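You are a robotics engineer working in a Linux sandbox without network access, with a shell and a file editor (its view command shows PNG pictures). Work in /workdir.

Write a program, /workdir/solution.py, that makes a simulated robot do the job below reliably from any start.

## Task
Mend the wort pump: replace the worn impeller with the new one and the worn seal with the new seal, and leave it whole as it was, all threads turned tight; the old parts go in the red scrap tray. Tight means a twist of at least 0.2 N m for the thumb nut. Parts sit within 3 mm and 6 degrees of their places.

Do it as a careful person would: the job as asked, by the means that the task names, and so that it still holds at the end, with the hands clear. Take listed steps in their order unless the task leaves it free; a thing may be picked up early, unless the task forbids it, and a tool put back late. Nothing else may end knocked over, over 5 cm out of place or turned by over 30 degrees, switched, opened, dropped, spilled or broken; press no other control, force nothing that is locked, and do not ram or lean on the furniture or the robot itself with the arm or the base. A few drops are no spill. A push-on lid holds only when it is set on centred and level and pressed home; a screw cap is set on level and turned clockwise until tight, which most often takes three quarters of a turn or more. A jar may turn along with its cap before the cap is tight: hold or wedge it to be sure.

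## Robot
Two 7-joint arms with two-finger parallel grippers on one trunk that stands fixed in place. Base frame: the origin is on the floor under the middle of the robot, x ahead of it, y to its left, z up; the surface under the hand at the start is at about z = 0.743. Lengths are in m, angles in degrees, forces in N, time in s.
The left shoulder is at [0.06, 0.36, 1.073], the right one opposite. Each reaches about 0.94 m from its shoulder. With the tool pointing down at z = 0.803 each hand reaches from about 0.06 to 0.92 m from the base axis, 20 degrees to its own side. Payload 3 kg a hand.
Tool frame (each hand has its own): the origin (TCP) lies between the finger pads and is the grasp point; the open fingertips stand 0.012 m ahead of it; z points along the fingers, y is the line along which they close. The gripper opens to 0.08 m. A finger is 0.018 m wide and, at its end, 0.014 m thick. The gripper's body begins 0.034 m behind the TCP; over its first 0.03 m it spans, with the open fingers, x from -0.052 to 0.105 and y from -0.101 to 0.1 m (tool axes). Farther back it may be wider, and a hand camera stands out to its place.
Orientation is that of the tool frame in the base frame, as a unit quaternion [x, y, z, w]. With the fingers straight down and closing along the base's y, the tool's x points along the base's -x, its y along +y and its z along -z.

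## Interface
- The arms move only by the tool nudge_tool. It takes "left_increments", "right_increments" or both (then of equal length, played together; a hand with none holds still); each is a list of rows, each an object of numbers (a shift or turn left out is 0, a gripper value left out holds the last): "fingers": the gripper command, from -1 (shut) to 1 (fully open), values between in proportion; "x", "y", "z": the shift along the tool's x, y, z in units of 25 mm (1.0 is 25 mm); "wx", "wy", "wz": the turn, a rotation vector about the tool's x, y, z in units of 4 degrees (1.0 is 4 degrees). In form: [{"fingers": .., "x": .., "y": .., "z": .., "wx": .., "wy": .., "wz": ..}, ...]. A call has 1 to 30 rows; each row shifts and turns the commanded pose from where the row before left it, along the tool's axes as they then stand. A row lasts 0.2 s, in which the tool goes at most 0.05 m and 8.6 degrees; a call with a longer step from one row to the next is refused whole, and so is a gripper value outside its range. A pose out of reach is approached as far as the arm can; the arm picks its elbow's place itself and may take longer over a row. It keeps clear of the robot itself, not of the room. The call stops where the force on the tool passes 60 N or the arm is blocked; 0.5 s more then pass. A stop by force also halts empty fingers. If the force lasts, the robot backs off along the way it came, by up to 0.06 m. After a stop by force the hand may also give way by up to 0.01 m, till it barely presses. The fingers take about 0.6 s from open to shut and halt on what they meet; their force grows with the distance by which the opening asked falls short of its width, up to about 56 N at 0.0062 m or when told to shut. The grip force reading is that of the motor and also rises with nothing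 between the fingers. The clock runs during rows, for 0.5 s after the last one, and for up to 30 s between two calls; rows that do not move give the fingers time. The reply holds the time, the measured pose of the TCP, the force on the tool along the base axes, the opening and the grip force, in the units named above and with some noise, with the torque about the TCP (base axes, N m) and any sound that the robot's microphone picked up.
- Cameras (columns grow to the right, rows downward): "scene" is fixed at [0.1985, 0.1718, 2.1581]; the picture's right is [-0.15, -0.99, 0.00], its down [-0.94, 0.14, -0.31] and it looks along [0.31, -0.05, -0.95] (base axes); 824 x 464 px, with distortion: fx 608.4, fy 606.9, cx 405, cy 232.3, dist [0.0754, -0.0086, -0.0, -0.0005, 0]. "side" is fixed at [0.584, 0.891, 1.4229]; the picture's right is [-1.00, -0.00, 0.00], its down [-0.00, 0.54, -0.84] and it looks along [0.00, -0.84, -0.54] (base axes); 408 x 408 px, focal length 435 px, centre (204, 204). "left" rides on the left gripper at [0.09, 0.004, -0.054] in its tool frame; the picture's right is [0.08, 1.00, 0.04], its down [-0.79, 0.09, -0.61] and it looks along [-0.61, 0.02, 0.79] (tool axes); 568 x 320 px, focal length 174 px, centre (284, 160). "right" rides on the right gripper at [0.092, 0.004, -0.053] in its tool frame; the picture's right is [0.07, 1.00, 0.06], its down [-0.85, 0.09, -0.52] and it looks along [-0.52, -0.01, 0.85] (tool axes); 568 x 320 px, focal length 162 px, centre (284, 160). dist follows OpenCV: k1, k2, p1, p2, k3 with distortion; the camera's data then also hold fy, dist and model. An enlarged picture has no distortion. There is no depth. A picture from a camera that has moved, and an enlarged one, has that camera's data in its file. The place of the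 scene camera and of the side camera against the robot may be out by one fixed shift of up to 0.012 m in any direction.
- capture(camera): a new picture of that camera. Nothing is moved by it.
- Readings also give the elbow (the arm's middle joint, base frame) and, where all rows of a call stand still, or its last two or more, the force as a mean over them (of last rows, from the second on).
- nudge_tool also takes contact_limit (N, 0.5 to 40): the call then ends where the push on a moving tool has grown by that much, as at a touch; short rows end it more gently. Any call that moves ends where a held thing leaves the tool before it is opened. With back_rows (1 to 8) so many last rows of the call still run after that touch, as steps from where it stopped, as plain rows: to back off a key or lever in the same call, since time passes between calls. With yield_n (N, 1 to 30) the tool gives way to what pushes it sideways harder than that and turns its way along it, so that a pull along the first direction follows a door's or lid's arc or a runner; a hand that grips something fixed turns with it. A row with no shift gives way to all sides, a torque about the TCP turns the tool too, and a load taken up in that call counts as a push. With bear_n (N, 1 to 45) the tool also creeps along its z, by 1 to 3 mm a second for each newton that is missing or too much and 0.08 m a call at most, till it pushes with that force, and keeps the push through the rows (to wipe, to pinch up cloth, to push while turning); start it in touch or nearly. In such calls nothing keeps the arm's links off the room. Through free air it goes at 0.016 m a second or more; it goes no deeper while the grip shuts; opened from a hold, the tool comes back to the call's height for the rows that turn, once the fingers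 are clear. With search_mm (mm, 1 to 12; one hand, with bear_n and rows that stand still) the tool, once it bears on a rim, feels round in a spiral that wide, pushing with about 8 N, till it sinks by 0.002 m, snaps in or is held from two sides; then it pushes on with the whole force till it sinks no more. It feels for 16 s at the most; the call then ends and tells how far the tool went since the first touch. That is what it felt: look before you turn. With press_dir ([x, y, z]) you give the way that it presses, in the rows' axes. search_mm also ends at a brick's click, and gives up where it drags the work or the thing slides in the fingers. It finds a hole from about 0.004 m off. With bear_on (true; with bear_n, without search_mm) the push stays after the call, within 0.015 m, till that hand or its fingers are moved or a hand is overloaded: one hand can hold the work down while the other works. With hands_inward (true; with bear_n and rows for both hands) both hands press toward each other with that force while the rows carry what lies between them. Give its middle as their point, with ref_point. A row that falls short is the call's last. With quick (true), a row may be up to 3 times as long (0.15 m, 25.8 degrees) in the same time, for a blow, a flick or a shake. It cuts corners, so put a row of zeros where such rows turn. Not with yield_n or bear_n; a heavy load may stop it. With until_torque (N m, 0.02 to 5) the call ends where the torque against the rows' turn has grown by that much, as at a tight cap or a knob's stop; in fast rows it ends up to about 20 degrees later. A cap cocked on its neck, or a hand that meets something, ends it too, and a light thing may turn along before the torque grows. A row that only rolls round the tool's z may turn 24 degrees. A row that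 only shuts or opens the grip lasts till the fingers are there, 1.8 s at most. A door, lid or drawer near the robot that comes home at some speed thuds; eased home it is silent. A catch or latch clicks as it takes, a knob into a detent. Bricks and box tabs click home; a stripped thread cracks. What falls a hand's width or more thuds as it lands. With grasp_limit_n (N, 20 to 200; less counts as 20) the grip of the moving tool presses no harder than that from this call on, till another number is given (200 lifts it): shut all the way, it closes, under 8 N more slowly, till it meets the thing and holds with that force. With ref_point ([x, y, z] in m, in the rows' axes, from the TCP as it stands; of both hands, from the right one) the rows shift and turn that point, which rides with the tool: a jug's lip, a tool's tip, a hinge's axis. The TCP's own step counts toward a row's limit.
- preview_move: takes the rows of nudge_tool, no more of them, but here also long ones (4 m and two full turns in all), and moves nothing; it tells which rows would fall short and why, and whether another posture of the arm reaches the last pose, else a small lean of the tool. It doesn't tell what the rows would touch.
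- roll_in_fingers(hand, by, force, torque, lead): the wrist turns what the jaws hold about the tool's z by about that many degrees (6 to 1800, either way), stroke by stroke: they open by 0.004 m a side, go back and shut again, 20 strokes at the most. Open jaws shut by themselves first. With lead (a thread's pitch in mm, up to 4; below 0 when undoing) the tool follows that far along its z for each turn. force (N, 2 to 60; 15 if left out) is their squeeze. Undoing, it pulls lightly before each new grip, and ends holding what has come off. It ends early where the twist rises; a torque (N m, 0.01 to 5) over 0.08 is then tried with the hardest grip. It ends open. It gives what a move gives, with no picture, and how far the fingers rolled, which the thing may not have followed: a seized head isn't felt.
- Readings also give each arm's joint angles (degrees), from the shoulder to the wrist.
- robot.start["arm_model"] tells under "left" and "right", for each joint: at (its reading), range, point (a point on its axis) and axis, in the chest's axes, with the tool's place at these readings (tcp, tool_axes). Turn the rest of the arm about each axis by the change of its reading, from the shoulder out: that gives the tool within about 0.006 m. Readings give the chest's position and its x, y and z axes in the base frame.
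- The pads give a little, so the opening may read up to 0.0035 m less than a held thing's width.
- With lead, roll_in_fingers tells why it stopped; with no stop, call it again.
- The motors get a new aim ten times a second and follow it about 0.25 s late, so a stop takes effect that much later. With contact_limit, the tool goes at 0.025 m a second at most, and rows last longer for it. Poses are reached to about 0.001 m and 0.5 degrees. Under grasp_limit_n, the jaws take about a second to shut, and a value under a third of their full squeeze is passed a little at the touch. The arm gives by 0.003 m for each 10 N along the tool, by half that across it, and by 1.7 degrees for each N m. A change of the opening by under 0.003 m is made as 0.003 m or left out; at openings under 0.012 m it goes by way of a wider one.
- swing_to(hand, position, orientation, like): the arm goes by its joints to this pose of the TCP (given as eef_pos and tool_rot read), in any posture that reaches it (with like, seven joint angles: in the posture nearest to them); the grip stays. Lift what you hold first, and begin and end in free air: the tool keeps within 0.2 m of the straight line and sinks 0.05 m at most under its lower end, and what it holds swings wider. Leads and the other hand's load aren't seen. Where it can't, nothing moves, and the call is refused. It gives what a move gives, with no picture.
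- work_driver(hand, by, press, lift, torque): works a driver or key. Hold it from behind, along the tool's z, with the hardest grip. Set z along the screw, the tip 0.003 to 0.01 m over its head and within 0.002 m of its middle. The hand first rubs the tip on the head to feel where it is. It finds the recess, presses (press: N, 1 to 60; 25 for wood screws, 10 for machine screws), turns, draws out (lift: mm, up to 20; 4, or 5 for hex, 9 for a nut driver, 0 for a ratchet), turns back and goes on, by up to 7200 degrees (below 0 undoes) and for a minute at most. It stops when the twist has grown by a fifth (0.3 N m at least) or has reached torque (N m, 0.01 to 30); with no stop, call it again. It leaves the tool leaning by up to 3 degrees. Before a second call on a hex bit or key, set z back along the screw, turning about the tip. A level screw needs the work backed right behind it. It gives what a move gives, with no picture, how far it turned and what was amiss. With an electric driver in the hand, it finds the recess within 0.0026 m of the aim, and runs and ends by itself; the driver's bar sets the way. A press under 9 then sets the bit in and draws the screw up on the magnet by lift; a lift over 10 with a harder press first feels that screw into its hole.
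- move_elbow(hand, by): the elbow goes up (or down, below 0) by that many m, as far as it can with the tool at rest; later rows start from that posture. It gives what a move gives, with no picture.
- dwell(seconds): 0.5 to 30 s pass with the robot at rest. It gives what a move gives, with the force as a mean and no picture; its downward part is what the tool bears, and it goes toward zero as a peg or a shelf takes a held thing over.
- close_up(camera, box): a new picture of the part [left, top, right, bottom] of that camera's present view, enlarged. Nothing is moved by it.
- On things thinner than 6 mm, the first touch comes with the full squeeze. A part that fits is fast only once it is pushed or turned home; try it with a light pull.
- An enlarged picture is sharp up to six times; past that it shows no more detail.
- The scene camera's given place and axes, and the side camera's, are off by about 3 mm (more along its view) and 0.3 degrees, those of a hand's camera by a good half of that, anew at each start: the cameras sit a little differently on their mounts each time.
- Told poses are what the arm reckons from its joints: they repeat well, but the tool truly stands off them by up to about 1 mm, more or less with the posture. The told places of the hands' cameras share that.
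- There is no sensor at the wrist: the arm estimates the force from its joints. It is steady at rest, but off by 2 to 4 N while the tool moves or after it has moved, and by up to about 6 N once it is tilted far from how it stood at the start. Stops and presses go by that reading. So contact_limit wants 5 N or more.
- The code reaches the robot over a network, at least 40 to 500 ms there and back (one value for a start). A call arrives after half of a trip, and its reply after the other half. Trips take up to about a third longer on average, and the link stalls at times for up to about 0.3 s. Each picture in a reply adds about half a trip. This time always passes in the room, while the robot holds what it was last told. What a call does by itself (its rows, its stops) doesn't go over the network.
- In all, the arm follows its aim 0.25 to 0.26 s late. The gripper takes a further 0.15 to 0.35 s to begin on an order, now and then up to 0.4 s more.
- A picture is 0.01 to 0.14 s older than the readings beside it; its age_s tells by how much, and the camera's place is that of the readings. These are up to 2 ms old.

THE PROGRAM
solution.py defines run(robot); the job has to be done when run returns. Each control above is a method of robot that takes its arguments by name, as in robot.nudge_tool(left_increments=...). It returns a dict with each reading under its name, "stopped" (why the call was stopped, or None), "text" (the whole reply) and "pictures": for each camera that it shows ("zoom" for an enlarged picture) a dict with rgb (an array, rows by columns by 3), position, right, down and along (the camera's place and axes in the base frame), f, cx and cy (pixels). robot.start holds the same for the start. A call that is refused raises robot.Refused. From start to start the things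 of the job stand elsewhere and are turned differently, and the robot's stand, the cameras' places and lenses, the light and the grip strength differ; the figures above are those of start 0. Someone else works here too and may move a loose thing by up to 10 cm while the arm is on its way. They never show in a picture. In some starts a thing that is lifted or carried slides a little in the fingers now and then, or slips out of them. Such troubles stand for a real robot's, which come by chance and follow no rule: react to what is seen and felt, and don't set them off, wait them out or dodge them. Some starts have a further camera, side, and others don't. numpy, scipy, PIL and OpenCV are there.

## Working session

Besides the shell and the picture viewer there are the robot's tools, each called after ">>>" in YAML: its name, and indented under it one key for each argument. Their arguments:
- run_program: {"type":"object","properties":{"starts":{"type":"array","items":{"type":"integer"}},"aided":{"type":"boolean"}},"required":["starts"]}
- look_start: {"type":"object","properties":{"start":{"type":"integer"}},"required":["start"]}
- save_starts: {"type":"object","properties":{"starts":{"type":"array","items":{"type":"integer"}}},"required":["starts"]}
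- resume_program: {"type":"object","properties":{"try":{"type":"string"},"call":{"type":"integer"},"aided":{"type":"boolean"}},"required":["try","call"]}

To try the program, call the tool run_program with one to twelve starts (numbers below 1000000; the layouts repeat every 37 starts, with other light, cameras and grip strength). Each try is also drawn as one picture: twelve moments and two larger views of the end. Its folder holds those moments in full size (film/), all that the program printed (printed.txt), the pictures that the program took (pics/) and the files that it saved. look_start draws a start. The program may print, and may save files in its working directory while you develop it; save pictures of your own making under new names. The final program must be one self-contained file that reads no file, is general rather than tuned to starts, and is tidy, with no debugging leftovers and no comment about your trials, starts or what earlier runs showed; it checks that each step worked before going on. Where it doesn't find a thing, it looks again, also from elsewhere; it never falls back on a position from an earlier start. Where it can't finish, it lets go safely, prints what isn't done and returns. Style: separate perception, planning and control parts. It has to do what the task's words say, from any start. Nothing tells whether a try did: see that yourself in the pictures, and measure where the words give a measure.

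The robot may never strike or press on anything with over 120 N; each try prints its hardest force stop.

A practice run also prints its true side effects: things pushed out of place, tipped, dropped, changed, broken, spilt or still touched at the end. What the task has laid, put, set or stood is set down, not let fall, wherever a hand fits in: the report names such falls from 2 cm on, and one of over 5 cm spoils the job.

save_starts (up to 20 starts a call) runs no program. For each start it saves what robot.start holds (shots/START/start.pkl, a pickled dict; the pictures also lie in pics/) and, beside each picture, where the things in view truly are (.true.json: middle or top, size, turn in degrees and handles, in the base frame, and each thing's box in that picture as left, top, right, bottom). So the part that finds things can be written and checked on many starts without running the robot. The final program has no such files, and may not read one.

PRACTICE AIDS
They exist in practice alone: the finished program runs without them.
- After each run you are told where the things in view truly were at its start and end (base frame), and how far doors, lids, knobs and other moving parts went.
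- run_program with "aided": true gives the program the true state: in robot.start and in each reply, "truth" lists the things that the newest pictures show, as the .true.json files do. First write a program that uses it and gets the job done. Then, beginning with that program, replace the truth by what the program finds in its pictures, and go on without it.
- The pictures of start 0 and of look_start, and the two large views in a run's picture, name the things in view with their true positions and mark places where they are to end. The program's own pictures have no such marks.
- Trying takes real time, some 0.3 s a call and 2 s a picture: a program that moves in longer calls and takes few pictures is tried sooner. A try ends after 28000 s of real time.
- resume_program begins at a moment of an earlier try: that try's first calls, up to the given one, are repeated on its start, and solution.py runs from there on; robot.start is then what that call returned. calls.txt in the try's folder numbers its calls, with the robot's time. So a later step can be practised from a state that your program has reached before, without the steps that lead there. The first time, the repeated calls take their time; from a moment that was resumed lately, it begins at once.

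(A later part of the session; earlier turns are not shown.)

```bash
cd /workdir && cat src/3_plan.py
```

```text
# ======================================================================================================
# Planning
# ======================================================================================================

UPPER_ARM, FOREARM, ARM_FOLDED, ARM_SPAN, WRIST_BACK, WRIST_ASIDE = 0.327, 0.393, 0.225, 0.713, 0.207, 0.088
WRIST_BENT_BACK = -28       # as far as the sixth joint is used
YAW_RANGE = {'left': (-190, 100), 'right': (-100, 190)}     # from the bearing of the hand off its shoulder
LEAN_RANGE = (-62, 32)      # with a standing part on the table; above 0 the hand's camera goes down
LOW_LEANS = (-45, 20)       # the same with a flat or fallen one
GRIP_LEANS = (0, 12, -12, 20, -22, 26, 32, -32, 42, -42, -52)

# The hand as balls (x, y, z, radius) in its tool frame: palm, plug, camera with its bracket, and neck.
HAND_BALLS = np.array([(x, y, -0.052, 0.018) for x in (-0.008, 0.008) for y in np.linspace(-0.084, 0.084, 9)]
                      + [(-0.042, y, -0.058, 0.014) for y in (-0.005, 0.012)]
                      + [(0.089, 0, -0.062, 0.027), (0.05, 0, -0.085, 0.02), (0, 0, -0.13, 0.055), (0, 0, -0.2, 0.06)])
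# One shut finger: the face of its tip, its pad and its root.
FINGER_BALLS = np.array([(x, y, 0.0105, 0.0015) for x in np.linspace(-0.008, 0.008, 5) for y in np.linspace(0.001, 0.013, 4)]
                        + [(0, 0.009, -0.004, 0.009), (0, 0.016, -0.022, 0.012)])
LONG_WAY = 0.12         # from this distance on an empty hand is swung by the joints, and may stray and sink

Grip = namedtuple('Grip', 'reach pose room')
Strokes = namedtuple('Strokes', 'reach lean low high')


class Bench:
    """What is known of the table and the things on it. Obstacles are posts: upright cylinders (x, y, top, radius)."""

    def __init__(self, pump, tray, parts, spots, clutter):
        self.pump, self.tray, self.parts = pump, tray, parts
        self.spots = spots          # places on the table, well inside its edges
        self.clutter = clutter      # posts of the things that are no part of the job

    @property
    def table_z(self):
        return self.pump.foot[2]

    def adopt(self, part):
        """Count a part that was mapped as clutter among the parts. A seal's rest stays, as a place to keep off."""
        self.parts.append(part)
        self.clutter = self.clutter[apart(self.clutter, part.top) > part.radius + 0.042]
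        if part.kind is SEAL:
            self.clutter = np.vstack([self.clutter, (*at(part.top, self.table_z), 0.055)])

    def shun(self, place, radius):
        """Nothing is to be put down here again."""
        self.spots = self.spots[apart(self.spots, place) > radius]

    def move_tray(self, tray):
        """What lies in the tray goes along with it."""
        turn = about_z(tray.yaw - self.tray.yaw)
        for part in self.parts:
            if self.in_tray(part.middle) and part.foot[2] < self.table_z + TRAY_H:
                part.top, part.axes = tray.middle + turn @ (part.top - self.tray.middle), turn @ part.axes
        self.tray = tray

    def floor_z(self, point):
        """The height of the pump's base plate, the tray's floor or the table, whichever is at this point."""
        if np.abs((point - self.pump.foot) @ about_z(self.pump.outlet))[:2].max() < PLATE_SIDE / 2 * self.pump.scale:
            return self.pump.axis(PLATE_Z)[2]
        return self.tray.middle[2] if self.in_tray(point) else self.table_z

    def in_tray(self, point, margin=0.0):
        inside = np.abs((point - self.tray.middle) @ about_z(self.tray.yaw))[:2] + margin
        return bool(np.all(inside < [self.tray.length / 2, self.tray.width / 2]))

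    def posts(self, *without):
        pump, tray = self.pump, self.tray
        posts = [(*pump.axis(top), radius * pump.scale)
                 for top, radius in ((PLATE_Z, PLATE_R), (FLANGE_Z, FLANGE_R), (SPIGOT_Z, SPIGOT_R))]
        posts += [(*top, 0.003) for top in (pump.axis(PIN_Z), *pump.studs(STUD_Z))]
        along, across = (tray.length / 2 - 0.003) * heading(tray.yaw), (tray.width / 2 - 0.003) * heading(tray.yaw + 90)
        for wall, run in ((along, across), (-along, across), (across, along), (-across, along)):
            posts += [(*at(tray.middle + wall + share * run, self.table_z + TRAY_H), 0.004)
                      for share in np.linspace(-1, 1, 15)]
        for part in self.parts:
            if part not in without and part.kind is COVER and not part.fallen:
                posts += [(*part.top, INLET_R * part.scale), (*part.top - 0.036 * part.scale * UP, part.radius)]
            elif part not in without:
                posts += [(*end + radius * np.sin(np.radians(part.tilt)) * UP, radius)
                          for end, radius in ((part.top, part.radius), (part.foot, part.foot_radius))]
        return np.vstack([posts, self.clutter])


class Hold:
    """How a part sits in a hand: its top and axes in the tool frame, and the hand's lean for setting it down.

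    That is upright if the hand can lean so far, else on its side; the cover rocks upright from halfway there.
    Fallen scrap, and what is held by its ends, stays as it is.
    """

    def __init__(self, part, pos, tool, seen=None):
        self.part, self.top, self.axes = part, (part.top - pos) @ tool, tool.T @ part.axes
        self.seen = seen        # the top and axes as the hand's camera sees them
        lean = wrap(np.degrees(np.arctan2(-self.axes[0, 2], -self.axes[2, 2])) + 60) - 60
        if part.fallen and (part.worn or abs(self.axes[1, 2]) > 0.7):
            self.lean = lean_of(tool)
        elif part.fallen and part.kind is COVER:
            self.lean = np.clip(lean, *LOW_LEANS)
        elif part.fallen and not LEAN_RANGE[0] - 8 < lean < LEAN_RANGE[1] + 8:
            self.lean = np.clip(lean - np.sign(lean) * LYING, *LOW_LEANS)
        else:
            self.lean = np.clip(lean, *(LOW_LEANS if part.kind is SEAL else LEAN_RANGE)) * (abs(lean) > 1.5)
        set_down = tool_axes(Pose(pos, 0.0, self.lean)) @ self.axes
        self.turn = bearing(set_down[:, 0])      # the part's yaw less the hand's
        self.tilt = tilt_of(set_down)
        self.depth = part.rise(self.tilt)

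    def pose_for(self, top, yaw):
        """The hand pose with this yaw that holds the part upright with its top there."""
        pose = Pose(top, yaw, self.lean)
        return shifted(pose, -tool_axes(pose) @ self.top)

    def placed(self, pos, tool):
        """The part's top and axes with the hand there."""
        return pos + tool @ self.top, tool @ self.axes

    def balls(self, pose):
        """Balls round the part's lower rim."""
        top, axes = self.placed(pose.pos, tool_axes(pose))
        rim = (self.part.radius - 0.005) * heading(np.arange(0, 360, 30)) - (self.part.height - 0.005) * UP
        return np.column_stack([top + rim @ axes.T, np.full(len(rim), 0.005)])


class Reach:
    """Where one arm can go and what room it takes."""

    def __init__(self, side, shoulder):
        self.side, self.shoulder, self.table_z = side, shoulder, ROUGH_TABLE_Z

    def wrist(self, pose):
        along = tool_axes(pose)[:, 2]
        neck = pose.pos - WRIST_BACK * along
        inward = self.shoulder - neck
        return neck + WRIST_ASIDE * unit(inward - (inward @ along) * along)

    def _arm_angles(self, pose):
        """With the elbow up: the arm's bearing and the slopes of upper arm and forearm."""
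        offset = self.wrist(pose) - self.shoulder
        length = np.clip(np.linalg.norm(offset), ARM_FOLDED, ARM_SPAN)
        slope = np.arctan2(offset[2], np.hypot(*offset[:2]))
        bends = [np.arccos((near ** 2 + length ** 2 - far ** 2) / (2 * near * length))
                 for near, far in ((UPPER_ARM, FOREARM), (FOREARM, UPPER_ARM))]
        return bearing(offset), slope + bends[0], slope - bends[1]

    def _elbow_and_wrist(self, pose):
        turn, *slopes = self._arm_angles(pose)
        limbs = [length * (np.cos(slope) * heading(turn) + np.sin(slope) * UP)
                 for length, slope in zip((UPPER_ARM, FOREARM), slopes)]
        return self.shoulder + np.cumsum(limbs, axis=0)

    def posture(self, pose):
        """Joint angles near those that reach the pose with the elbow up and the upper arm not twisted."""
        turn, upper, fore = self._arm_angles(pose)
        upper, fore, mirror = np.degrees(upper), np.degrees(fore), np.sign(self.shoulder[1])
        outward = pose.lean * np.cos(np.radians(pose.yaw - turn))
        return [-mirror * turn, 75 - upper, 0, upper - fore + 27, 0, fore + 78 - outward, mirror * (pose.yaw - turn)]

    def slack(self, pose):
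        """How much farther the arm could stretch."""
        return ARM_SPAN - np.linalg.norm(self.wrist(pose) - self.shoulder)

    def allows(self, pose):
        """Whether the pose is in reach, with the hand's body clear of the table and of the other arm's shoulder."""
        tool = tool_axes(pose)
        lowest = pose.pos[2] + (HAND_BALLS[:, :3] @ tool[2] - HAND_BALLS[:, 3]).min()
        return (0 <= self.slack(pose) < ARM_SPAN - ARM_FOLDED and self.posture(pose)[5] > WRIST_BENT_BACK
                and lowest > self.table_z + 0.006 and apart(pose.pos - 0.3 * tool[:, 2], self.shoulder * [1, -1, 1]) > 0.23)

    def yaws(self, point, period, phase=0.0):
        """The yaws, whole periods from phase, that the wrist can take at this point."""
        low, high = bearing(point - self.shoulder) + np.array(YAW_RANGE[self.side])
        return np.arange(low + (phase - low) % period, high, period)

    def strain(self, pose):
        """From 0 with the wrist in the middle of its turn to 1 at either end."""
        low, high = YAW_RANGE[self.side]
        return abs(2 * (pose.yaw - bearing(pose.pos - self.shoulder)) - low - high) / (high - low)

    def nearest(self, pose):
        """The pose drawn level toward the shoulder until it is in reach."""
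        return shifted(pose, 1.15 * min(self.slack(pose), 0) * heading(bearing(pose.pos - self.shoulder)))

    def balls(self, pose, opening=None, hold=None):
        """The hand and forearm as balls in the base frame; with the fingers if an opening is given, and with the load.

        Near the wrist, the forearm bulges toward the other arm.
        """
        local, tool = HAND_BALLS, tool_axes(pose)
        if opening is not None:
            finger = FINGER_BALLS + [0, opening / 2, 0, 0]
            local = np.vstack([local, finger, finger * [1, -1, 1, 1]])
        elbow, wrist = self._elbow_and_wrist(pose)
        forearm = np.linspace(wrist, elbow - 0.06 * UP, 7)
        bulge = forearm[:3] + 0.08 * np.sign(self.shoulder[1]) * unit(np.cross(tool[:, 2], pose.pos - wrist))
        balls = [np.column_stack([pose.pos + local[:, :3] @ tool.T, local[:, 3]]), [(*point, 0.06) for point in (*bulge, *forearm)]]
        return np.vstack(balls + ([hold.balls(pose)] if hold else []))

    def rest(self):
        """A pose beside the work, out of the scene camera's way."""
        return Pose(self.shoulder + [0.22, 0.24 * np.sign(self.shoulder[1]), 0.05], 0.0, 0.0)


def gap(balls, posts):
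    """The least distance between any ball and any post; below 0 where they overlap."""
    out = apart(balls[:, None], posts) - posts[:, 3]
    up = balls[:, None, 2] - posts[:, 2]
    distance = np.where((out > 0) & (up > 0), np.hypot(out, up), np.maximum(out, up))
    return float((distance - balls[:, None, 3]).min())


def best_pose(reach, poses, posts, opening, hold=None, cost=None, least=0.002):
    """Of the poses in reach and at least so clear of the posts, the one with fair room and least cost; else None."""
    cost = cost or reach.strain
    rated = [(gap(reach.balls(pose, opening, hold), posts), cost(pose), pose) for pose in poses if reach.allows(pose)]
    rated = [(min(room, 0.02) - 0.01 * price, pose) for room, price, pose in rated if room > least and price < np.inf]
    return max(rated, key=lambda entry: entry[0])[1] if rated else None


def plan_path(reach, start, goal, bench, hold=None):
    """The corners of a way up, across and down that clears everything. A load is carried as low as it can be."""
    def corners(z):
        return [raised(pose, max(z - pose.pos[2], 0)) for pose in (start, goal)] + [goal]

    posts, distance = bench.posts(hold and hold.part), apart(start.pos, goal.pos)
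    hang = max(FINGERTIP, hold.depth + hold.top[2] if hold else 0)
    near = apart(np.linspace(start.pos, goal.pos, 12)[:, None], posts).min(axis=0) < 0.3
    safe = posts[near, 2].max(initial=bench.table_z + 0.05) + hang + 0.07
    if distance < 0.005 and abs(start.yaw - goal.yaw) + abs(start.lean - goal.lean) < 5:
        return corners(max(start.pos[2], goal.pos[2]))
    if hold or distance < LONG_WAY:
        margin = 0.015 if distance < LONG_WAY else 0.025
        for z in np.arange(max(start.pos[2], goal.pos[2]), safe, 0.01):
            up, over, _ = corners(z)
            if all(gap(reach.balls(pose, 0.06, hold), posts) > margin for pose in [up] + line(up, over, 0.02, 12)):
                return corners(z)
    return corners(safe)


def touch_pose(reach, point, lean):
    """The pose, facing away from the shoulder, in which the lowest part of the fingertips is at this point."""
    pose = Pose(point, bearing(point - reach.shoulder), lean)
    return shifted(pose, -tool_axes(pose) @ (0.008 * np.sign(lean), 0, FINGERTIP))


def least_lean(reach, points, spare=0.0):
    """The least lean with which the fingertips reach all these points, with so much to spare."""
    return next((lean for lean in range(0, 20, 4) if all(reach.slack(touch_pose(reach, point, lean)) > spare for point in points)), 20)


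def opening_for(part):
    if part.kind is COVER:
        return part.grip_width + 0.018
    return max(part.grip_width, part.fallen * part.height) + (0.018 if part.kind is NUT else 0.015)


def width_in(grip, part):
    """How wide the part is between the fingers in this grip."""
    if not part.fallen:
        return part.grip_width
    if part.kind is COVER:
        return 2 * LUG_R * part.scale
    if part.tilt > 150:
        return 2 * part.foot_radius
    return part.height if abs(tool_axes(grip)[:, 1] @ part.axes[:, 2]) > 0.7 else part.grip_width


def wall_grip(seal, yaw, quarter, lean):
    """The pose with the seal's wall between the fingertips, on the side a quarter turn from the hand's yaw."""
    out = unit(np.cross(seal.axes[:, 2], heading(yaw + quarter - 90)))
    return Pose(seal.top + (seal.radius - seal.grip_width / 2) * out - seal.grip_depth * UP, yaw, lean)


def grip_poses(reach, part, lean):
    """The ways to take a part: a seal by its wall, an impeller by two vane tips or aslant by its disc, the others by the top.

    One that lies on its side is taken across its head or by its ends, one that stands on its head by its foot,
    and a fallen cover by its highest lug.
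    """
    point = part.top - part.grip_depth * UP
    if part.kind is SEAL:
        return [wall_grip(part, yaw, quarter, lean) for yaw in reach.yaws(point, 15) for quarter in (-90, 90)]
    if not part.fallen:
        if part.kind is IMPELLER and (part.fitted or not lean):
            return [Pose(point, yaw, lean) for yaw in reach.yaws(point, 60, part.yaw + 90)]
        return [Pose(point - 0.005 * (part.kind is IMPELLER) * UP, yaw, lean) for yaw in reach.yaws(point, 15, part.yaw)]
    head, way = part.top - 0.008 * part.axes[:, 2], bearing(part.axes[:, 2])
    if part.kind is COVER:
        lugs = part.foot + part.scale * (STUD_CIRCLE * heading(STUD_ANGLES) + 0.004 * UP) @ part.axes.T
        holds = [(lugs[lugs[:, 2].argmax()] - 0.006 * UP, 180, way)]
    elif part.tilt > 150:
        holds = [(part.foot - 0.008 * UP, 15, 0)]
    else:
        holds = [(head, 180, way), (at(part.middle, head[2]), 180, way + 90)]
    poses = [Pose(point, yaw, lean) for point, period, phase in holds for yaw in reach.yaws(point, period, phase)]
    return [shifted(pose, -0.0055 * tool_axes(pose)[:, 2]) for pose in poses]


def plan_grip(reaches, part, bench, lean, cost, failed):
    """Which arm takes a part, and how; else None.

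    If it can be: unlike the grips that failed, so that a fallen part can be turned up, with room to spare,
    with this lean and by the first arm.
    """
    posts, tilts = bench.posts(part), [35 if part.kind is COVER else part.tilt - 65] * int(part.fallen) + [np.inf]
    wishes = [*product((failed, []), tilts, (0.007, 0.002, -0.002)), *product((failed, []), tilts, [-0.01])]
    for (shunned, tilt, least), more, reach in product(wishes, GRIP_LEANS, reaches):
        poses = [pose for pose in grip_poses(reach, part, lean + more)
                 if Hold(part, pose.pos, tool_axes(pose)).tilt < tilt and all(turn_between(pose, bad) > 25 for bad in shunned)]
        pose = best_pose(reach, poses, posts, opening_for(part), cost=None if part.fallen else cost, least=least)
        if pose:
            return Grip(reach, pose, least)
    return None


def amend_grip(grip, part, bench):
    """The pose most like the planned one, now that the part has been seen from near; else None."""
    reach, planned, room = grip
    return best_pose(reach, grip_poses(reach, part, planned.lean), bench.posts(part), opening_for(part), least=min(room - 0.001, -0.003),
                     cost=lambda pose: abs(pose.yaw - planned.yaw) / 20 + apart(pose.pos, planned.pos) / 0.01)


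def plan_perched_grip(reach, seal, bench):
    """The pose and opening for taking a seal that lies askew on the pump, with only its wall between the fingers; else None."""
    posts = bench.posts(seal)
    for opening, deeper in product((opening_for(seal), 0.013), (0.0025, 0.001, -0.0005)):
        poses = [raised(wall_grip(seal, yaw, quarter, 0.0), -deeper) for yaw in reach.yaws(seal.top, 3) for quarter in (-90, 90)]
        poses = [pose for pose in poses if gap(reach.balls(pose, seal.grip_width), posts) > 0.001]
        pose = best_pose(reach, poses, posts, opening, cost=lambda pose: 0.1 * reach.strain(pose), least=0.001)
        if pose:
            return pose, opening
    return None


def plan_spots(reaches, part, bench):
    """Roomy places on the table, near the pump, where all these arms can easily take the part; the best first.

    The way there should not lead over another loose part.
    """
    posts = bench.posts(part)
    room = (apart(bench.spots[:, None], posts) - posts[:, 3] - 0.04 * (posts[:, 2] > bench.table_z + 0.08)).min(axis=1)
    distance = np.array([apart(bench.spots, reach.shoulder) for reach in reaches])
    slack = np.minimum(ARM_SPAN + WRIST_ASIDE - 0.01 - distance, distance - 0.28).min(axis=0)
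    merit = np.minimum(room - part.radius, 0.075) + 0.5 * np.minimum(slack, 0.1) - 0.15 * apart(bench.spots, bench.pump.foot)
    ways = np.linspace(bench.pump.foot, bench.spots, 15)
    merit -= 0.02 * sum(apart(ways, other.middle).min(axis=0) < part.radius + other.radius + 0.01
                        for other in bench.parts if other is not part and not other.fitted)
    fit = (room > part.radius + 0.015) & (slack > 0.04)
    return [at(spot, bench.table_z) for spot in bench.spots[fit][distinct_best(merit[fit], bench.spots[fit], 6, 0.04)]]


def plan_set_down(reach, hold, yaw, places, bench):
    """The hand pose that stands the held part on one of these places, with little turning from this yaw; else None.

    A part that has yet to be turned up is laid a quarter turn round, to offer other grips.
    """
    turn = 90 if hold.tilt > 45 and not hold.part.worn else 0
    poses = [hold.pose_for(place + hold.depth * UP, turned) for place in places for turned in reach.yaws(place, 15, yaw)]
    return best_pose(reach, poses, bench.posts(hold.part), opening_for(hold.part), hold, least=0.005,
                     cost=lambda pose: abs(abs(pose.yaw - yaw) - turn) / 360 + 0.3 * reach.strain(pose))


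def tray_places(reach, part, tray):
    """Places in the near half of the tray and in the far half.

    If the arm has to stretch for the far ones, they are drawn nearer and kept for the impeller, which is held higher up.
    """
    away = heading(tray.yaw) * np.copysign(1, heading(tray.yaw) @ (tray.middle - reach.shoulder))
    near, far = (tray.middle + along * tray.length * away for along in (-0.22, 0.22))
    draw = np.clip(-reach.slack(Pose(far, 0.0, 0.0)), 0, 0.018)
    halves = [far - draw * away] if draw and part.kind is IMPELLER else [near, far - draw * away]
    return [half + across * heading(tray.yaw + 90) for half in halves for across in (0, -0.009, 0.009)]


def plan_search(part, bench, changes, reach=0.13):
    """Patches (middle, reach) of the level surfaces on which a part may be, from where it was last known outward.

    Returns the likely ones, which are there and at changes in the picture that no other part accounts for,
    and those that cover the whole table.
    """
    def on_table(middles, half):
        return [(middle, half) for middle in middles if np.abs(bench.spots - middle).max(axis=1).min() < half + 0.1]

    others = [other for other in bench.parts if other is not part and not other.lost]
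    likely = on_table([at(place, bench.table_z) for place in changes
                       if all(apart(place, other.middle) > other.radius - 0.005 for other in others)], 0.04)
    likely += on_table([at(part.middle, bench.table_z)] if part.lost else [], 0.08)
    every = on_table(at(part.top, bench.table_z) + box_of_shifts((0.55, 0.8, 0), 2 * reach), reach + 0.01)
    if part.lost and apart(part.top, bench.pump.foot) < reach:
        every += [(part.seat.top - part.height * UP, 0.01), (bench.pump.axis(FLANGE_Z), FLANGE_R)]
    return [sorted(patches, key=lambda patch: np.linalg.norm(patch[0] - part.foot)) for patches in (likely, every)]


def plan_lookout(reach, place, bench):
    """A pose high over the place, with the hand's camera on the side away from the pump."""
    posts = bench.posts()
    point = reach.shoulder + max(apart(place, reach.shoulder), 0.28) * heading(bearing(place - reach.shoulder))
    point = at(point, posts[apart(posts, point) < 0.25, 2].max(initial=bench.table_z + 0.15) + 0.08)
    yaw = min(reach.yaws(point, 15)[2:-2], key=lambda yaw: abs(wrap(yaw - bearing(bench.pump.foot - place))))
    return reach.nearest(Pose(point, yaw, 0.0))


def plan_strokes(reaches, top, posts, leans=(0, 4, -4, 7, -7, 10, -10, 13, -13, 16, -16)):
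    """The arm, its lean, and the lowest and highest yaw for turning a nut whose top is here."""
    options = []
    for lean, reach in product(leans, reaches):
        yaws = reach.yaws(top, 5)
        runs, count = ndimage.label([reach.slack(Pose(top + 0.02 * UP, yaw, lean)) >= 0
                                     and gap(reach.balls(Pose(top, yaw, lean)), posts) > 0.005 for yaw in yaws])
        spans = [yaws[runs == run + 1] for run in range(count)]
        options += [(np.ptp(span) - 5 * abs(lean), Strokes(reach, lean, span[0], span[-1])) for span in spans if len(span) > 9]
        if any(merit > 170 for merit, _ in options):
            break
    if not options:
        raise Trouble('a nut is out of reach')
    return max(options, key=lambda option: option[0])[1]
```

```bash
cd /workdir && cat src/2b_parts.py
```

```text
# ---- Outlines of the parts at scale 1, from the middle of their tops: the round edges and those that show the yaw.

def side_on(eye):
    """Whether the eye is too low to make out a part's top. From as near as the holding hand, less height will do."""
    return unit(eye)[2] < (0.4 if np.linalg.norm(eye) > 0.119 else -0.05)


def knob_edges(eye):
    """From the side, its ends are outlined by its faces, which are smaller than its rim."""
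    edges = cylinder(0.0138, -0.002, -0.0137, eye, 1)
    if abs(eye[2]) > np.hypot(*eye[:2]):
        return edges
    ends = [arc(0.0122, z, 1, bearing(eye) - 70 + 180 * shown, 140) for z, shown in ((0, eye[2] > 0), (-0.0152, eye[2] < -0.0152))]
    return np.vstack([edges[edges[:, 1, 2] != 0]] + ends)


def nut_edges(eye):
    shank = unhidden(cylinder(0.0075, -0.018, -0.0412, eye), eye, 0.0138, (-0.002, -0.0137))
    return [knob_edges(eye), shank[shank[:, 0, 2] < -0.018]], []


def cover_edges(eye):
    """From above it shows the inlet's bore, and from below the drum's mouth."""
    hole, z = STUD_CIRCLE * heading(0.0), -0.058 if eye[2] > -0.06 else -0.0665
    lug = np.vstack([arc(0.0032, z, middle=hole), arc(LUG_R, z, 0, -120, 240, hole)]
                    + [straight((0.031, y, z), (0.045, y, z)) for y in (-0.008, 0.008)])
    flank = 0.008 * unit(np.cross(heading(0.0), eye + 0.053 * UP))
    limbs = np.vstack([carried(lug, np.zeros(3), about_z(angle)) for angle in STUD_ANGLES]
                      + [straight(side + (0.032, 0, -0.053), side + (0.07, 0, -0.053)) for side in (flank, -flank)])
    inlet, limbs = (unhidden(edges, eye, 0.03, np.linspace(-0.0357, -0.066, 7))
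                    for edges in (cylinder(INLET_R, 0, -0.0357, eye), limbs))
    if side_on(eye):
        return [inlet[::2], cylinder(0.03, -0.0357, -0.0665, eye)[::2]] + [arc(0.0255, z, 1)] * (z < -0.06), [limbs[::3]]
    body, limbs = (unhidden(edges, eye, INLET_R, np.linspace(0, -0.035, 8)) for edges in (arc(0.0302, -0.0357), limbs))
    return [arc(BORE_R, 0, 1), body[::2]], [limbs]


def impeller_edges(eye):
    """From above it shows its hub and vanes, from the side its disc and shank, and from below its foot."""
    toward, disc = bearing(eye), cylinder(0.0226, -0.01, -0.0115, eye)
    shank = unhidden(cylinder(0.0155, -0.0116, -0.0412, eye), eye, 0.0226, (-0.01, -0.0115))
    if unit(eye)[2] < -0.4:
        disc = unhidden(disc, eye, 0.0155, np.linspace(-0.012, -0.0412, 8))
        return [arc(0.0036, -0.0412, 1), arc(0.0155, -0.0412, 0, toward - 80, 160)[::2], disc[::2], shank[::2]], []
    if side_on(eye):
        return [arc(0.0226, z, 0, toward - 80, 160)[::3] for z in (-0.009, -0.0115)] + [shank[shank[:, 0, 2] < -0.012]], []
    spine = np.array([(0.0065, 0, 0), (0.0115, 0.0006, 0), (0.0165, 0.0036, 0), (0.0202, 0.0092, 0)]) @ about_z(23)
    vane = np.vstack([straight(a + 0.0011 * out, b + 0.0011 * out, -out) for a, b in zip(spine, spine[1:])
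                      for out in heading(bearing(b - a) + np.array([-90, 90]))])
    return ([arc(0.0032, 0.003, 1), arc(0.0065, 0.003, -1), disc[::2], shank[::2]],
            [carried(vane, np.zeros(3), about_z(angle)) for angle in range(0, 360, 60)])


def seal_edges(eye):
    return [cylinder(0.030, -0.0007, -0.0043, eye, 1), arc(0.0252, -0.0007, -1, bearing(eye) - 85, 170),
            arc(0.0252, -0.0043, -1, bearing(eye) + 95, 170)], []


def finger_edges(opening):
    """Where the black pads meet the light fingers, in the tool frame."""
    seams = [((0.0111, 0.008, -0.004), (0.0106, 0.0081, 0.009)), ((0.0079, 0.0067, -0.0071), (-0.0061, 0.0067, -0.0071))]
    return np.vstack([straight(*[(x, 0.0003 + sign * (opening / 2 + y), z) for x, y, z in seam], (0, sign, 0), 0.0007)
                      for seam in seams for sign in (-1, 1)])


EDGES = {NUT: nut_edges, COVER: cover_edges, IMPELLER: impeller_edges, SEAL: seal_edges}

Sighting = namedtuple('Sighting', 'top axes support')


def scaled(outline, scale):
    return lambda eye: outline(eye / scale) * np.array([[scale], [1], [1]])


def outline_of(part, round_only=False):
    """In the pump, the impeller's shank is out of sight."""
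    def outline(eye):
        round_edges, others = EDGES[part.kind](eye)
        edges = np.vstack(round_edges + ([] if round_only else others))
        return edges[edges[:, 0, 2] > -0.0116] if part.kind is IMPELLER and part.fitted else edges
    return scaled(outline, part.scale)


def yaws_of(part, axes):
    """The turns about its own axis that are worth trying. A fallen cover has one of the lugs beside its outlet on top."""
    if part.kind is COVER:
        return range(0, 360, 2) if axes[2, 2] > 0 else (-65, -58, -51, 51, 58, 65)
    return range(0, 60, 4) if part.kind is IMPELLER else (0,)


def tone_of(part, place):
    """The new seal is blue. The worn one is brown: warmer than the pump's steel, and duller than the wood and the tray."""
    if part.kind is SEAL and part.worn:
        return NOT_BROWN if np.linalg.norm(place - part.seat.top) < 0.08 else REDDER
    return NOT_BLUE if part.kind is SEAL else RED


def box_of_shifts(reaches, step):
    ticks = [step * np.arange(-round(reach / step), round(reach / step) + 1) for reach in reaches]
    return np.stack(np.meshgrid(*ticks), axis=-1).reshape(-1, 3)


def distinct_best(scores, points, count, spacing):
    """The indices of the highest scores whose points lie apart."""
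    chosen = []
    for index in np.argsort(scores)[::-1]:
        if np.all(np.linalg.norm(points[chosen] - points[index], axis=1) >= spacing):
            chosen.append(index)
        if len(chosen) == count:
            break
    return chosen


def find_part(view, part, stances, shifts, spread, basis=np.eye(3), any_yaw=True):
    """Sightings of the part from among these stances (top, axes), each tried at these shifts; the best first.

    Worn vanes still tell the yaw, but are not in shape enough for the fine fit.
    """
    rough, whole, fine = (outline_of(part, round_only) for round_only in (any_yaw, False, part.worn))
    guesses = []
    for top, axes in stances:
        scores = contrast(view, rough, tone_of(part, top), top, axes, shifts)
        guesses += [(scores[i], top + shifts[i], axes) for i in distinct_best(scores, shifts, 2, 0.005)]
    sightings = []
    keys = np.array([[*top, *0.03 * axes[:, 2]] for _, top, axes in guesses])
    for _, top, axes in (guesses[i] for i in distinct_best([guess[0] for guess in guesses], keys, 4, 0.005)):
        tone = tone_of(part, top)
        if any_yaw:
            nudges = box_of_shifts((0.001, 0.001, 0), 0.001)
            axes = max((axes @ about_z(yaw) for yaw in yaws_of(part, axes)),
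                       key=lambda turned: contrast(view, whole, tone, top, turned, nudges).max())
        sightings.append(Sighting(*fit_frame([view], fine, tone, top, axes, spread, 0.002, basis)))
    return sorted(sightings, key=lambda sighting: -sighting.support)


def find_resting(view, part, tilt, place, reach):
    """Sightings of the part at rest with this tilt on the level surface through this place, within reach of it."""
    tile = min(reach, max(0.03, view.depth(place) / 20))
    middles = place + part.rise(tilt) * UP + box_of_shifts((reach - tile / 2, reach - tile / 2, 0), 2 * tile)
    middles = [middle for middle in middles if view.shows(middle + box_of_shifts((tile, tile, 0), tile)).any()]
    turn, play = (360, 0) if tilt % 180 == 0 else (6, 3) if part.kind is COVER else (10, 2)
    slants = [about_z(way) @ about(heading(90.0), -tilt) for way in range(0, 360, turn)]
    stances = [(middle + at(axes[:, 2], 0) * part.height / 2, axes) for middle, axes in product(middles, slants)]
    return find_part(view, part, stances, box_of_shifts((tile, tile, 0), 0.0015), (0.003, 0.003, 0, play, play, 3))


def find_drawn(view, part):
    """Sightings of a part that was drawn some way out of its seat and stuck there."""
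    stances = [(part.seat.top + rise * UP, np.eye(3)) for rise in np.arange(0.008, 0.05, 0.003)]
    sightings = find_part(view, part, stances, box_of_shifts((0.002, 0.002, 0), 0.001), (0.001, 0.001, 0.003, 2, 2, 3))
    return [sighting for sighting in sightings if sighting.top[2] > part.seat.top[2] + 0.005]


def find_ring(view, part, top, floors):
    """Sightings of a seal near this point. If it lies level about as high as one of the floors, it is taken to be on that.

    In its seat, the new seal is partly hidden by the impeller, so what does show counts for more.
    """
    slants = [np.eye(3)] + [about(way, tilt) for way in heading(np.arange(0, 360, 30)) for tilt in (12, 24)]
    sightings = find_part(view, part, [(top, axes) for axes in slants], box_of_shifts((0.024, 0.024, 0.009), 0.003),
                          (0.004, 0.004, 0.004, 10, 10, 0), any_yaw=False)
    for index, (top, axes, support) in enumerate(sightings):
        z = min(floors + part.height, key=lambda z: abs(z - top[2]))
        if abs(z - top[2]) < 0.005 and axes[2, 2] > 0.997:
            sightings[index] = Sighting(view.at_height(top, z), np.eye(3), support)
        elif not part.worn and np.linalg.norm(top - part.seat.top) < 0.004:
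            sightings[index] = Sighting(top, axes, 1.25 * support)
    return sightings


def find_held(view, part, top, axes):
    """Sightings of a part between the fingers, where it may have slid or swung a little from this place."""
    pos, tool, _ = view.hand
    swings = [about(tool[:, 1], angle) for angle in range(-30, 31, 6)]
    spread = (0.003, 0.003, 0.003, 8, 8, 0) if part.kind is SEAL else (0.003, 0.0003, 0.003, 0, 5 * (part.kind is not COVER), 2)
    return find_part(view, part, [(pos + swing @ (top - pos), swing @ axes) for swing in swings],
                     box_of_shifts((0.009, 0, 0.009), 0.001) @ tool.T, spread, tool, any_yaw=False)


def camera_error(view):
    """How far a hand's camera truly sits from its told place, in tool axes, judged by the open fingers; or None."""
    pos, axes, opening = view.hand
    view.hand = None
    shifts = box_of_shifts((0.007,) * 3, 0.001)
    shift = shifts[contrast(view, lambda eye: finger_edges(opening), GREY, pos, axes, shifts).argmax()]
    seen, _, support = fit_frame([view], lambda eye: finger_edges(opening), GREY, pos + shift, axes,
                                 (0.005, 0.005, 0.005, 0, 0, 0), 0.0015)
    return (pos - seen) @ axes if support > 0.75 else None


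# ---- The pump, the tray and the table.

def pump_from(knobs):
    """The pump whose studs lie nearest to these three knobs, the knobs in the studs' order, and the misfit."""
    studs = (STUD_CIRCLE * heading(STUD_ANGLES)) @ [1, 1j, 0]
    fits = []
    for order in permutations(knobs):
        places = np.array(order) @ [1, 1j, 0]
        turn, middle = np.polyfit(studs, places, 1)
        foot = np.array([middle.real, middle.imag, np.mean(order, axis=0)[2] - NUT_SEATED_Z * abs(turn)])
        fits.append((Pump(foot, abs(turn), np.angle(turn, deg=True)), order, np.abs(middle + turn * studs - places).max()))
    return min(fits, key=lambda fit: fit[2])


def head_outline(pump):
    """The knobs and the inlet of the closed pump, from the top of the inlet."""
    def outline(eye):
        knobs = STUD_CIRCLE * heading(STUD_ANGLES) + (NUT_SEATED_Z - COVER_Z) * UP
        return np.vstack([arc(BORE_R, 0, 1)] + [carried(knob_edges(eye - knob), knob, np.eye(3)) for knob in knobs])
    return scaled(outline, pump.scale)


def pump_candidates(view):
    """Pumps that three dark knobs round a dark bore suggest, the likeliest first."""
    step = 0.002
    grid = level_grid(at(WORK_MIDDLE, ROUGH_TABLE_Z + NUT_SEATED_Z - 0.007), WORK_REACH, step)
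    slope = np.array(np.gradient(sample(view.tones @ RED, view.pixels(grid)))) * view.shows(grid)
    slope /= np.hypot(*slope) + 0.04

    def roundness(radius):
        return sum(np.roll(way[0] * slope[0] + way[1] * slope[1], -np.round(radius / step * way[:2]).astype(int), (0, 1))
                   for way in heading(np.arange(0, 360, 15))) / 24

    knob, bore, places = roundness(NUT.radius), roundness(BORE_R).ravel(), grid.reshape(-1, 3)
    scales, outlets = (values.ravel() for values in np.meshgrid(np.arange(0.86, 1.15, 0.02), np.arange(-180, 180, 1.5)))
    studs = STUD_CIRCLE * scales[:, None, None] * heading(outlets[:, None] + STUD_ANGLES)
    found = []
    for index in distinct_best(bore, places, 60, 0.01):
        inlet = view.at_height(places[index], ROUGH_TABLE_Z + COVER_Z)
        scores = sample(knob, (inlet + studs - grid[0, 0])[..., 1::-1] / step)
        scores = scores.sum(axis=1) + scores.min(axis=1) + bore[index]
        best = scores.argmax()
        found.append((scores[best], Pump(inlet - COVER_Z * scales[best] * UP, scales[best], outlets[best])))
    return [pump for _, pump in sorted(found, key=lambda entry: -entry[0])[:3]]


def measure_pump(views, pump, reach, depth):
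    """The pump and the tops of its nuts, from a guess that may be off by reach, and by depth in height; or None."""
    def fit(outline, guess, reach):
        shifts = box_of_shifts((reach, reach, min(reach, depth)), 0.002)
        scores = sum(contrast(view, outline, RED, guess, np.eye(3), shifts) for view in views)
        spread = (0.003, 0.003, depth, 0, 0, 0)
        return Sighting(*fit_frame(views, outline, RED, guess + shifts[scores.argmax()], np.eye(3), spread, 0.002))

    knobs = pump.studs(NUT_SEATED_Z)
    for step_reach in (reach, 0.004):
        seen = [fit(scaled(knob_edges, pump.scale), knob, step_reach) for knob in knobs]
        pump, knobs, misfit = pump_from([sighting.top for sighting in seen])
    inlet = fit(outline_of(Part('cover', COVER, pump.scale), True), pump.axis(COVER_Z), 0.002)
    if misfit > 0.0015 or np.mean([sighting.support for sighting in seen + [inlet]]) < 0.45:
        return None
    return Pump(at(pump.foot, inlet.top[2] - COVER_Z * pump.scale), pump.scale, pump.outlet), list(knobs)


def fixed_camera_error(view, rough, pump):
    """How far the camera that saw the rough pump in this view sits from its told place."""
    seen, _, _ = fit_frame([view], head_outline(pump), RED, rough.axis(COVER_Z), about_z(pump.outlet),
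                           (0.005, 0.005, 0.005, 0, 0, 1), 0.003)
    return pump.axis(COVER_Z) - seen


def table_round(pump):
    return level_grid(pump.foot - [0.1, 0, 0], (0.18, 0.45), 0.01)


def hues(view, pump):
    """The picture's two colour differences, red to green and green to blue, less those of the table round the pump."""
    tones = cv2.GaussianBlur(view.tones, (0, 0), 0.7)
    hue, table = tones[..., :2] - tones[..., 1:], table_round(pump)
    return hue - np.median(sample(hue, view.pixels(table))[view.shows(table)], axis=0)


def find_changes(before, view, z, step=0.004):
    """Places at this height where a fixed camera's picture has changed over about a part's width, the most changed first."""
    grid = level_grid(at(WORK_MIDDLE, z), WORK_REACH, step)
    change = cv2.GaussianBlur(np.log((view.rgb + 40) / (before.rgb + 40)), (0, 0), 1.2)
    change = np.linalg.norm((change - np.median(change, axis=(0, 1))) @ ANY_TONE, axis=-1).astype(np.float32)
    share = ndimage.gaussian_filter(1.0 * (sample(change, view.pixels(grid)) * view.shows(grid) > 0.12), 0.01 / step)
    peaks = (share > 0.25) & (share == ndimage.maximum_filter(share, 7))
    return grid[peaks][distinct_best(share[peaks], grid[peaks], 20, 0.025)]


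def red_columns(view, pump, grid):
    """For points on the table: how red the picture is both there and at the height of the tray's rim, and if it shows them."""
    redness, shown = hues(view, pump)[..., 0], view.shows(grid) & view.shows(grid + TRAY_H * UP)
    return shown * np.minimum(*(sample(redness, view.pixels(grid + z * UP)) for z in (0.003, TRAY_H))), shown


def find_tray(view, pump, step=0.003):
    """The red tray, or None."""
    grid = level_grid(at(WORK_MIDDLE, pump.foot[2]), WORK_REACH, step)
    redness, _ = red_columns(view, pump, grid)
    level = ndimage.minimum_filter(redness, 12).max()
    blobs, count = ndimage.label(ndimage.binary_opening(redness > max(0.55 * level, 0.15), np.ones((3, 3))))
    if not count:
        return None
    red = blobs == np.bincount(blobs[blobs > 0]).argmax()
    middle, sides, yaw = cv2.minAreaRect(grid[red][:, :2].astype(np.float32))
    if not (0.08 < min(sides) and max(sides) < 0.25 and red.sum() * step ** 2 > 0.8 * sides[0] * sides[1]):
        return None
    return Tray(at(middle, pump.foot[2] + TRAY_FLOOR), yaw + 90 * (sides[1] > sides[0]), max(sides), min(sides))


def find_tray_again(view, pump, tray, step=0.003):
    """The tray near its known place, or None. It may be partly hidden."""
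    grid, patch = level_grid(at(tray.middle, pump.foot[2]), 0.24, step), level_grid(np.zeros(3), 0.15, step)
    redness, shown = red_columns(view, pump, grid)
    votes, fits = (np.clip((redness - np.median(redness[shown])) / 0.15 - 0.8, -0.5, 1) * shown).astype(np.float32), []
    for yaw in tray.yaw + np.arange(-90, 90, 3):
        beyond = (np.abs(patch @ about_z(yaw))[..., :2] - [tray.length / 2, tray.width / 2]).max(axis=-1)
        shape = np.where(beyond < 0, 1, -1 * (beyond < 0.02)) / (beyond < 0).sum()
        scores = cv2.filter2D(votes, -1, shape, borderType=cv2.BORDER_CONSTANT)
        scores -= 0.3 * apart(grid, tray.middle) + 0.001 * abs(yaw - tray.yaw)
        fits.append((scores.max(), yaw, grid.reshape(-1, 3)[scores.argmax()]))
    score, yaw, middle = max(fits, key=lambda fit: fit[0])
    return tray._replace(middle=middle + TRAY_FLOOR * UP, yaw=yaw) if score > 0.35 else None


def map_table(views, pump, known):
    """Places well inside the table's edges, and posts (x, y, top, radius) for whatever stands on it besides the known.

    Space is empty where any camera sees the table's wood through it.
    """
    step, heights = 0.015, np.arange(0, 0.3, 0.015)
    grid = level_grid(at(WORK_MIDDLE, pump.foot[2]), WORK_REACH, step)
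    space = grid[:, :, None] + heights[:, None] * UP
    empty = np.zeros(space.shape[:3], bool)
    for view in views:
        hue = hues(view, pump)
        wood = (np.abs(hue[..., 0]) < 0.11) & (hue.sum(axis=-1) > -0.15) & (view.tones[..., 0] > np.log(50))
        empty |= view.shows(space) & (sample(ndimage.uniform_filter(wood.astype(np.float32), 4), view.pixels(space)) > 0.9)
    patches, _ = ndimage.label(ndimage.binary_opening(empty[:, :, 0]))
    bare = patches == np.bincount(patches[patches > 0]).argmax()
    table = cv2.fillConvexPoly(np.zeros(bare.shape, np.uint8), cv2.convexHull(np.argwhere(bare.T).astype(np.int32)), 1)
    inside = ndimage.distance_transform_edt(np.pad(table, 1))[1:-1, 1:-1] * step
    tops = np.where(empty.any(axis=2), heights[empty.argmax(axis=2)], heights[-1])
    tops = np.minimum(tops, 0.07 + 3 * step * ndimage.distance_transform_edt(tops > 0))
    standing = ndimage.binary_opening((tops > 0) & (inside > 0.02), np.ones((2, 2)))
    hidden = np.zeros(bare.shape, bool)
    for *top, radius in known:
        shade = np.linspace(top, views[0].at_height(np.array(top), pump.foot[2]), 5)
        hidden |= apart(grid[:, :, None], shade).min(axis=2) < radius + 0.025
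    standing &= ~hidden
    posts = np.column_stack([grid[standing] + tops[standing, None] * UP, np.full(standing.sum(), 0.6 * step)])
    return grid[bare & (inside > 0.11)], posts
```

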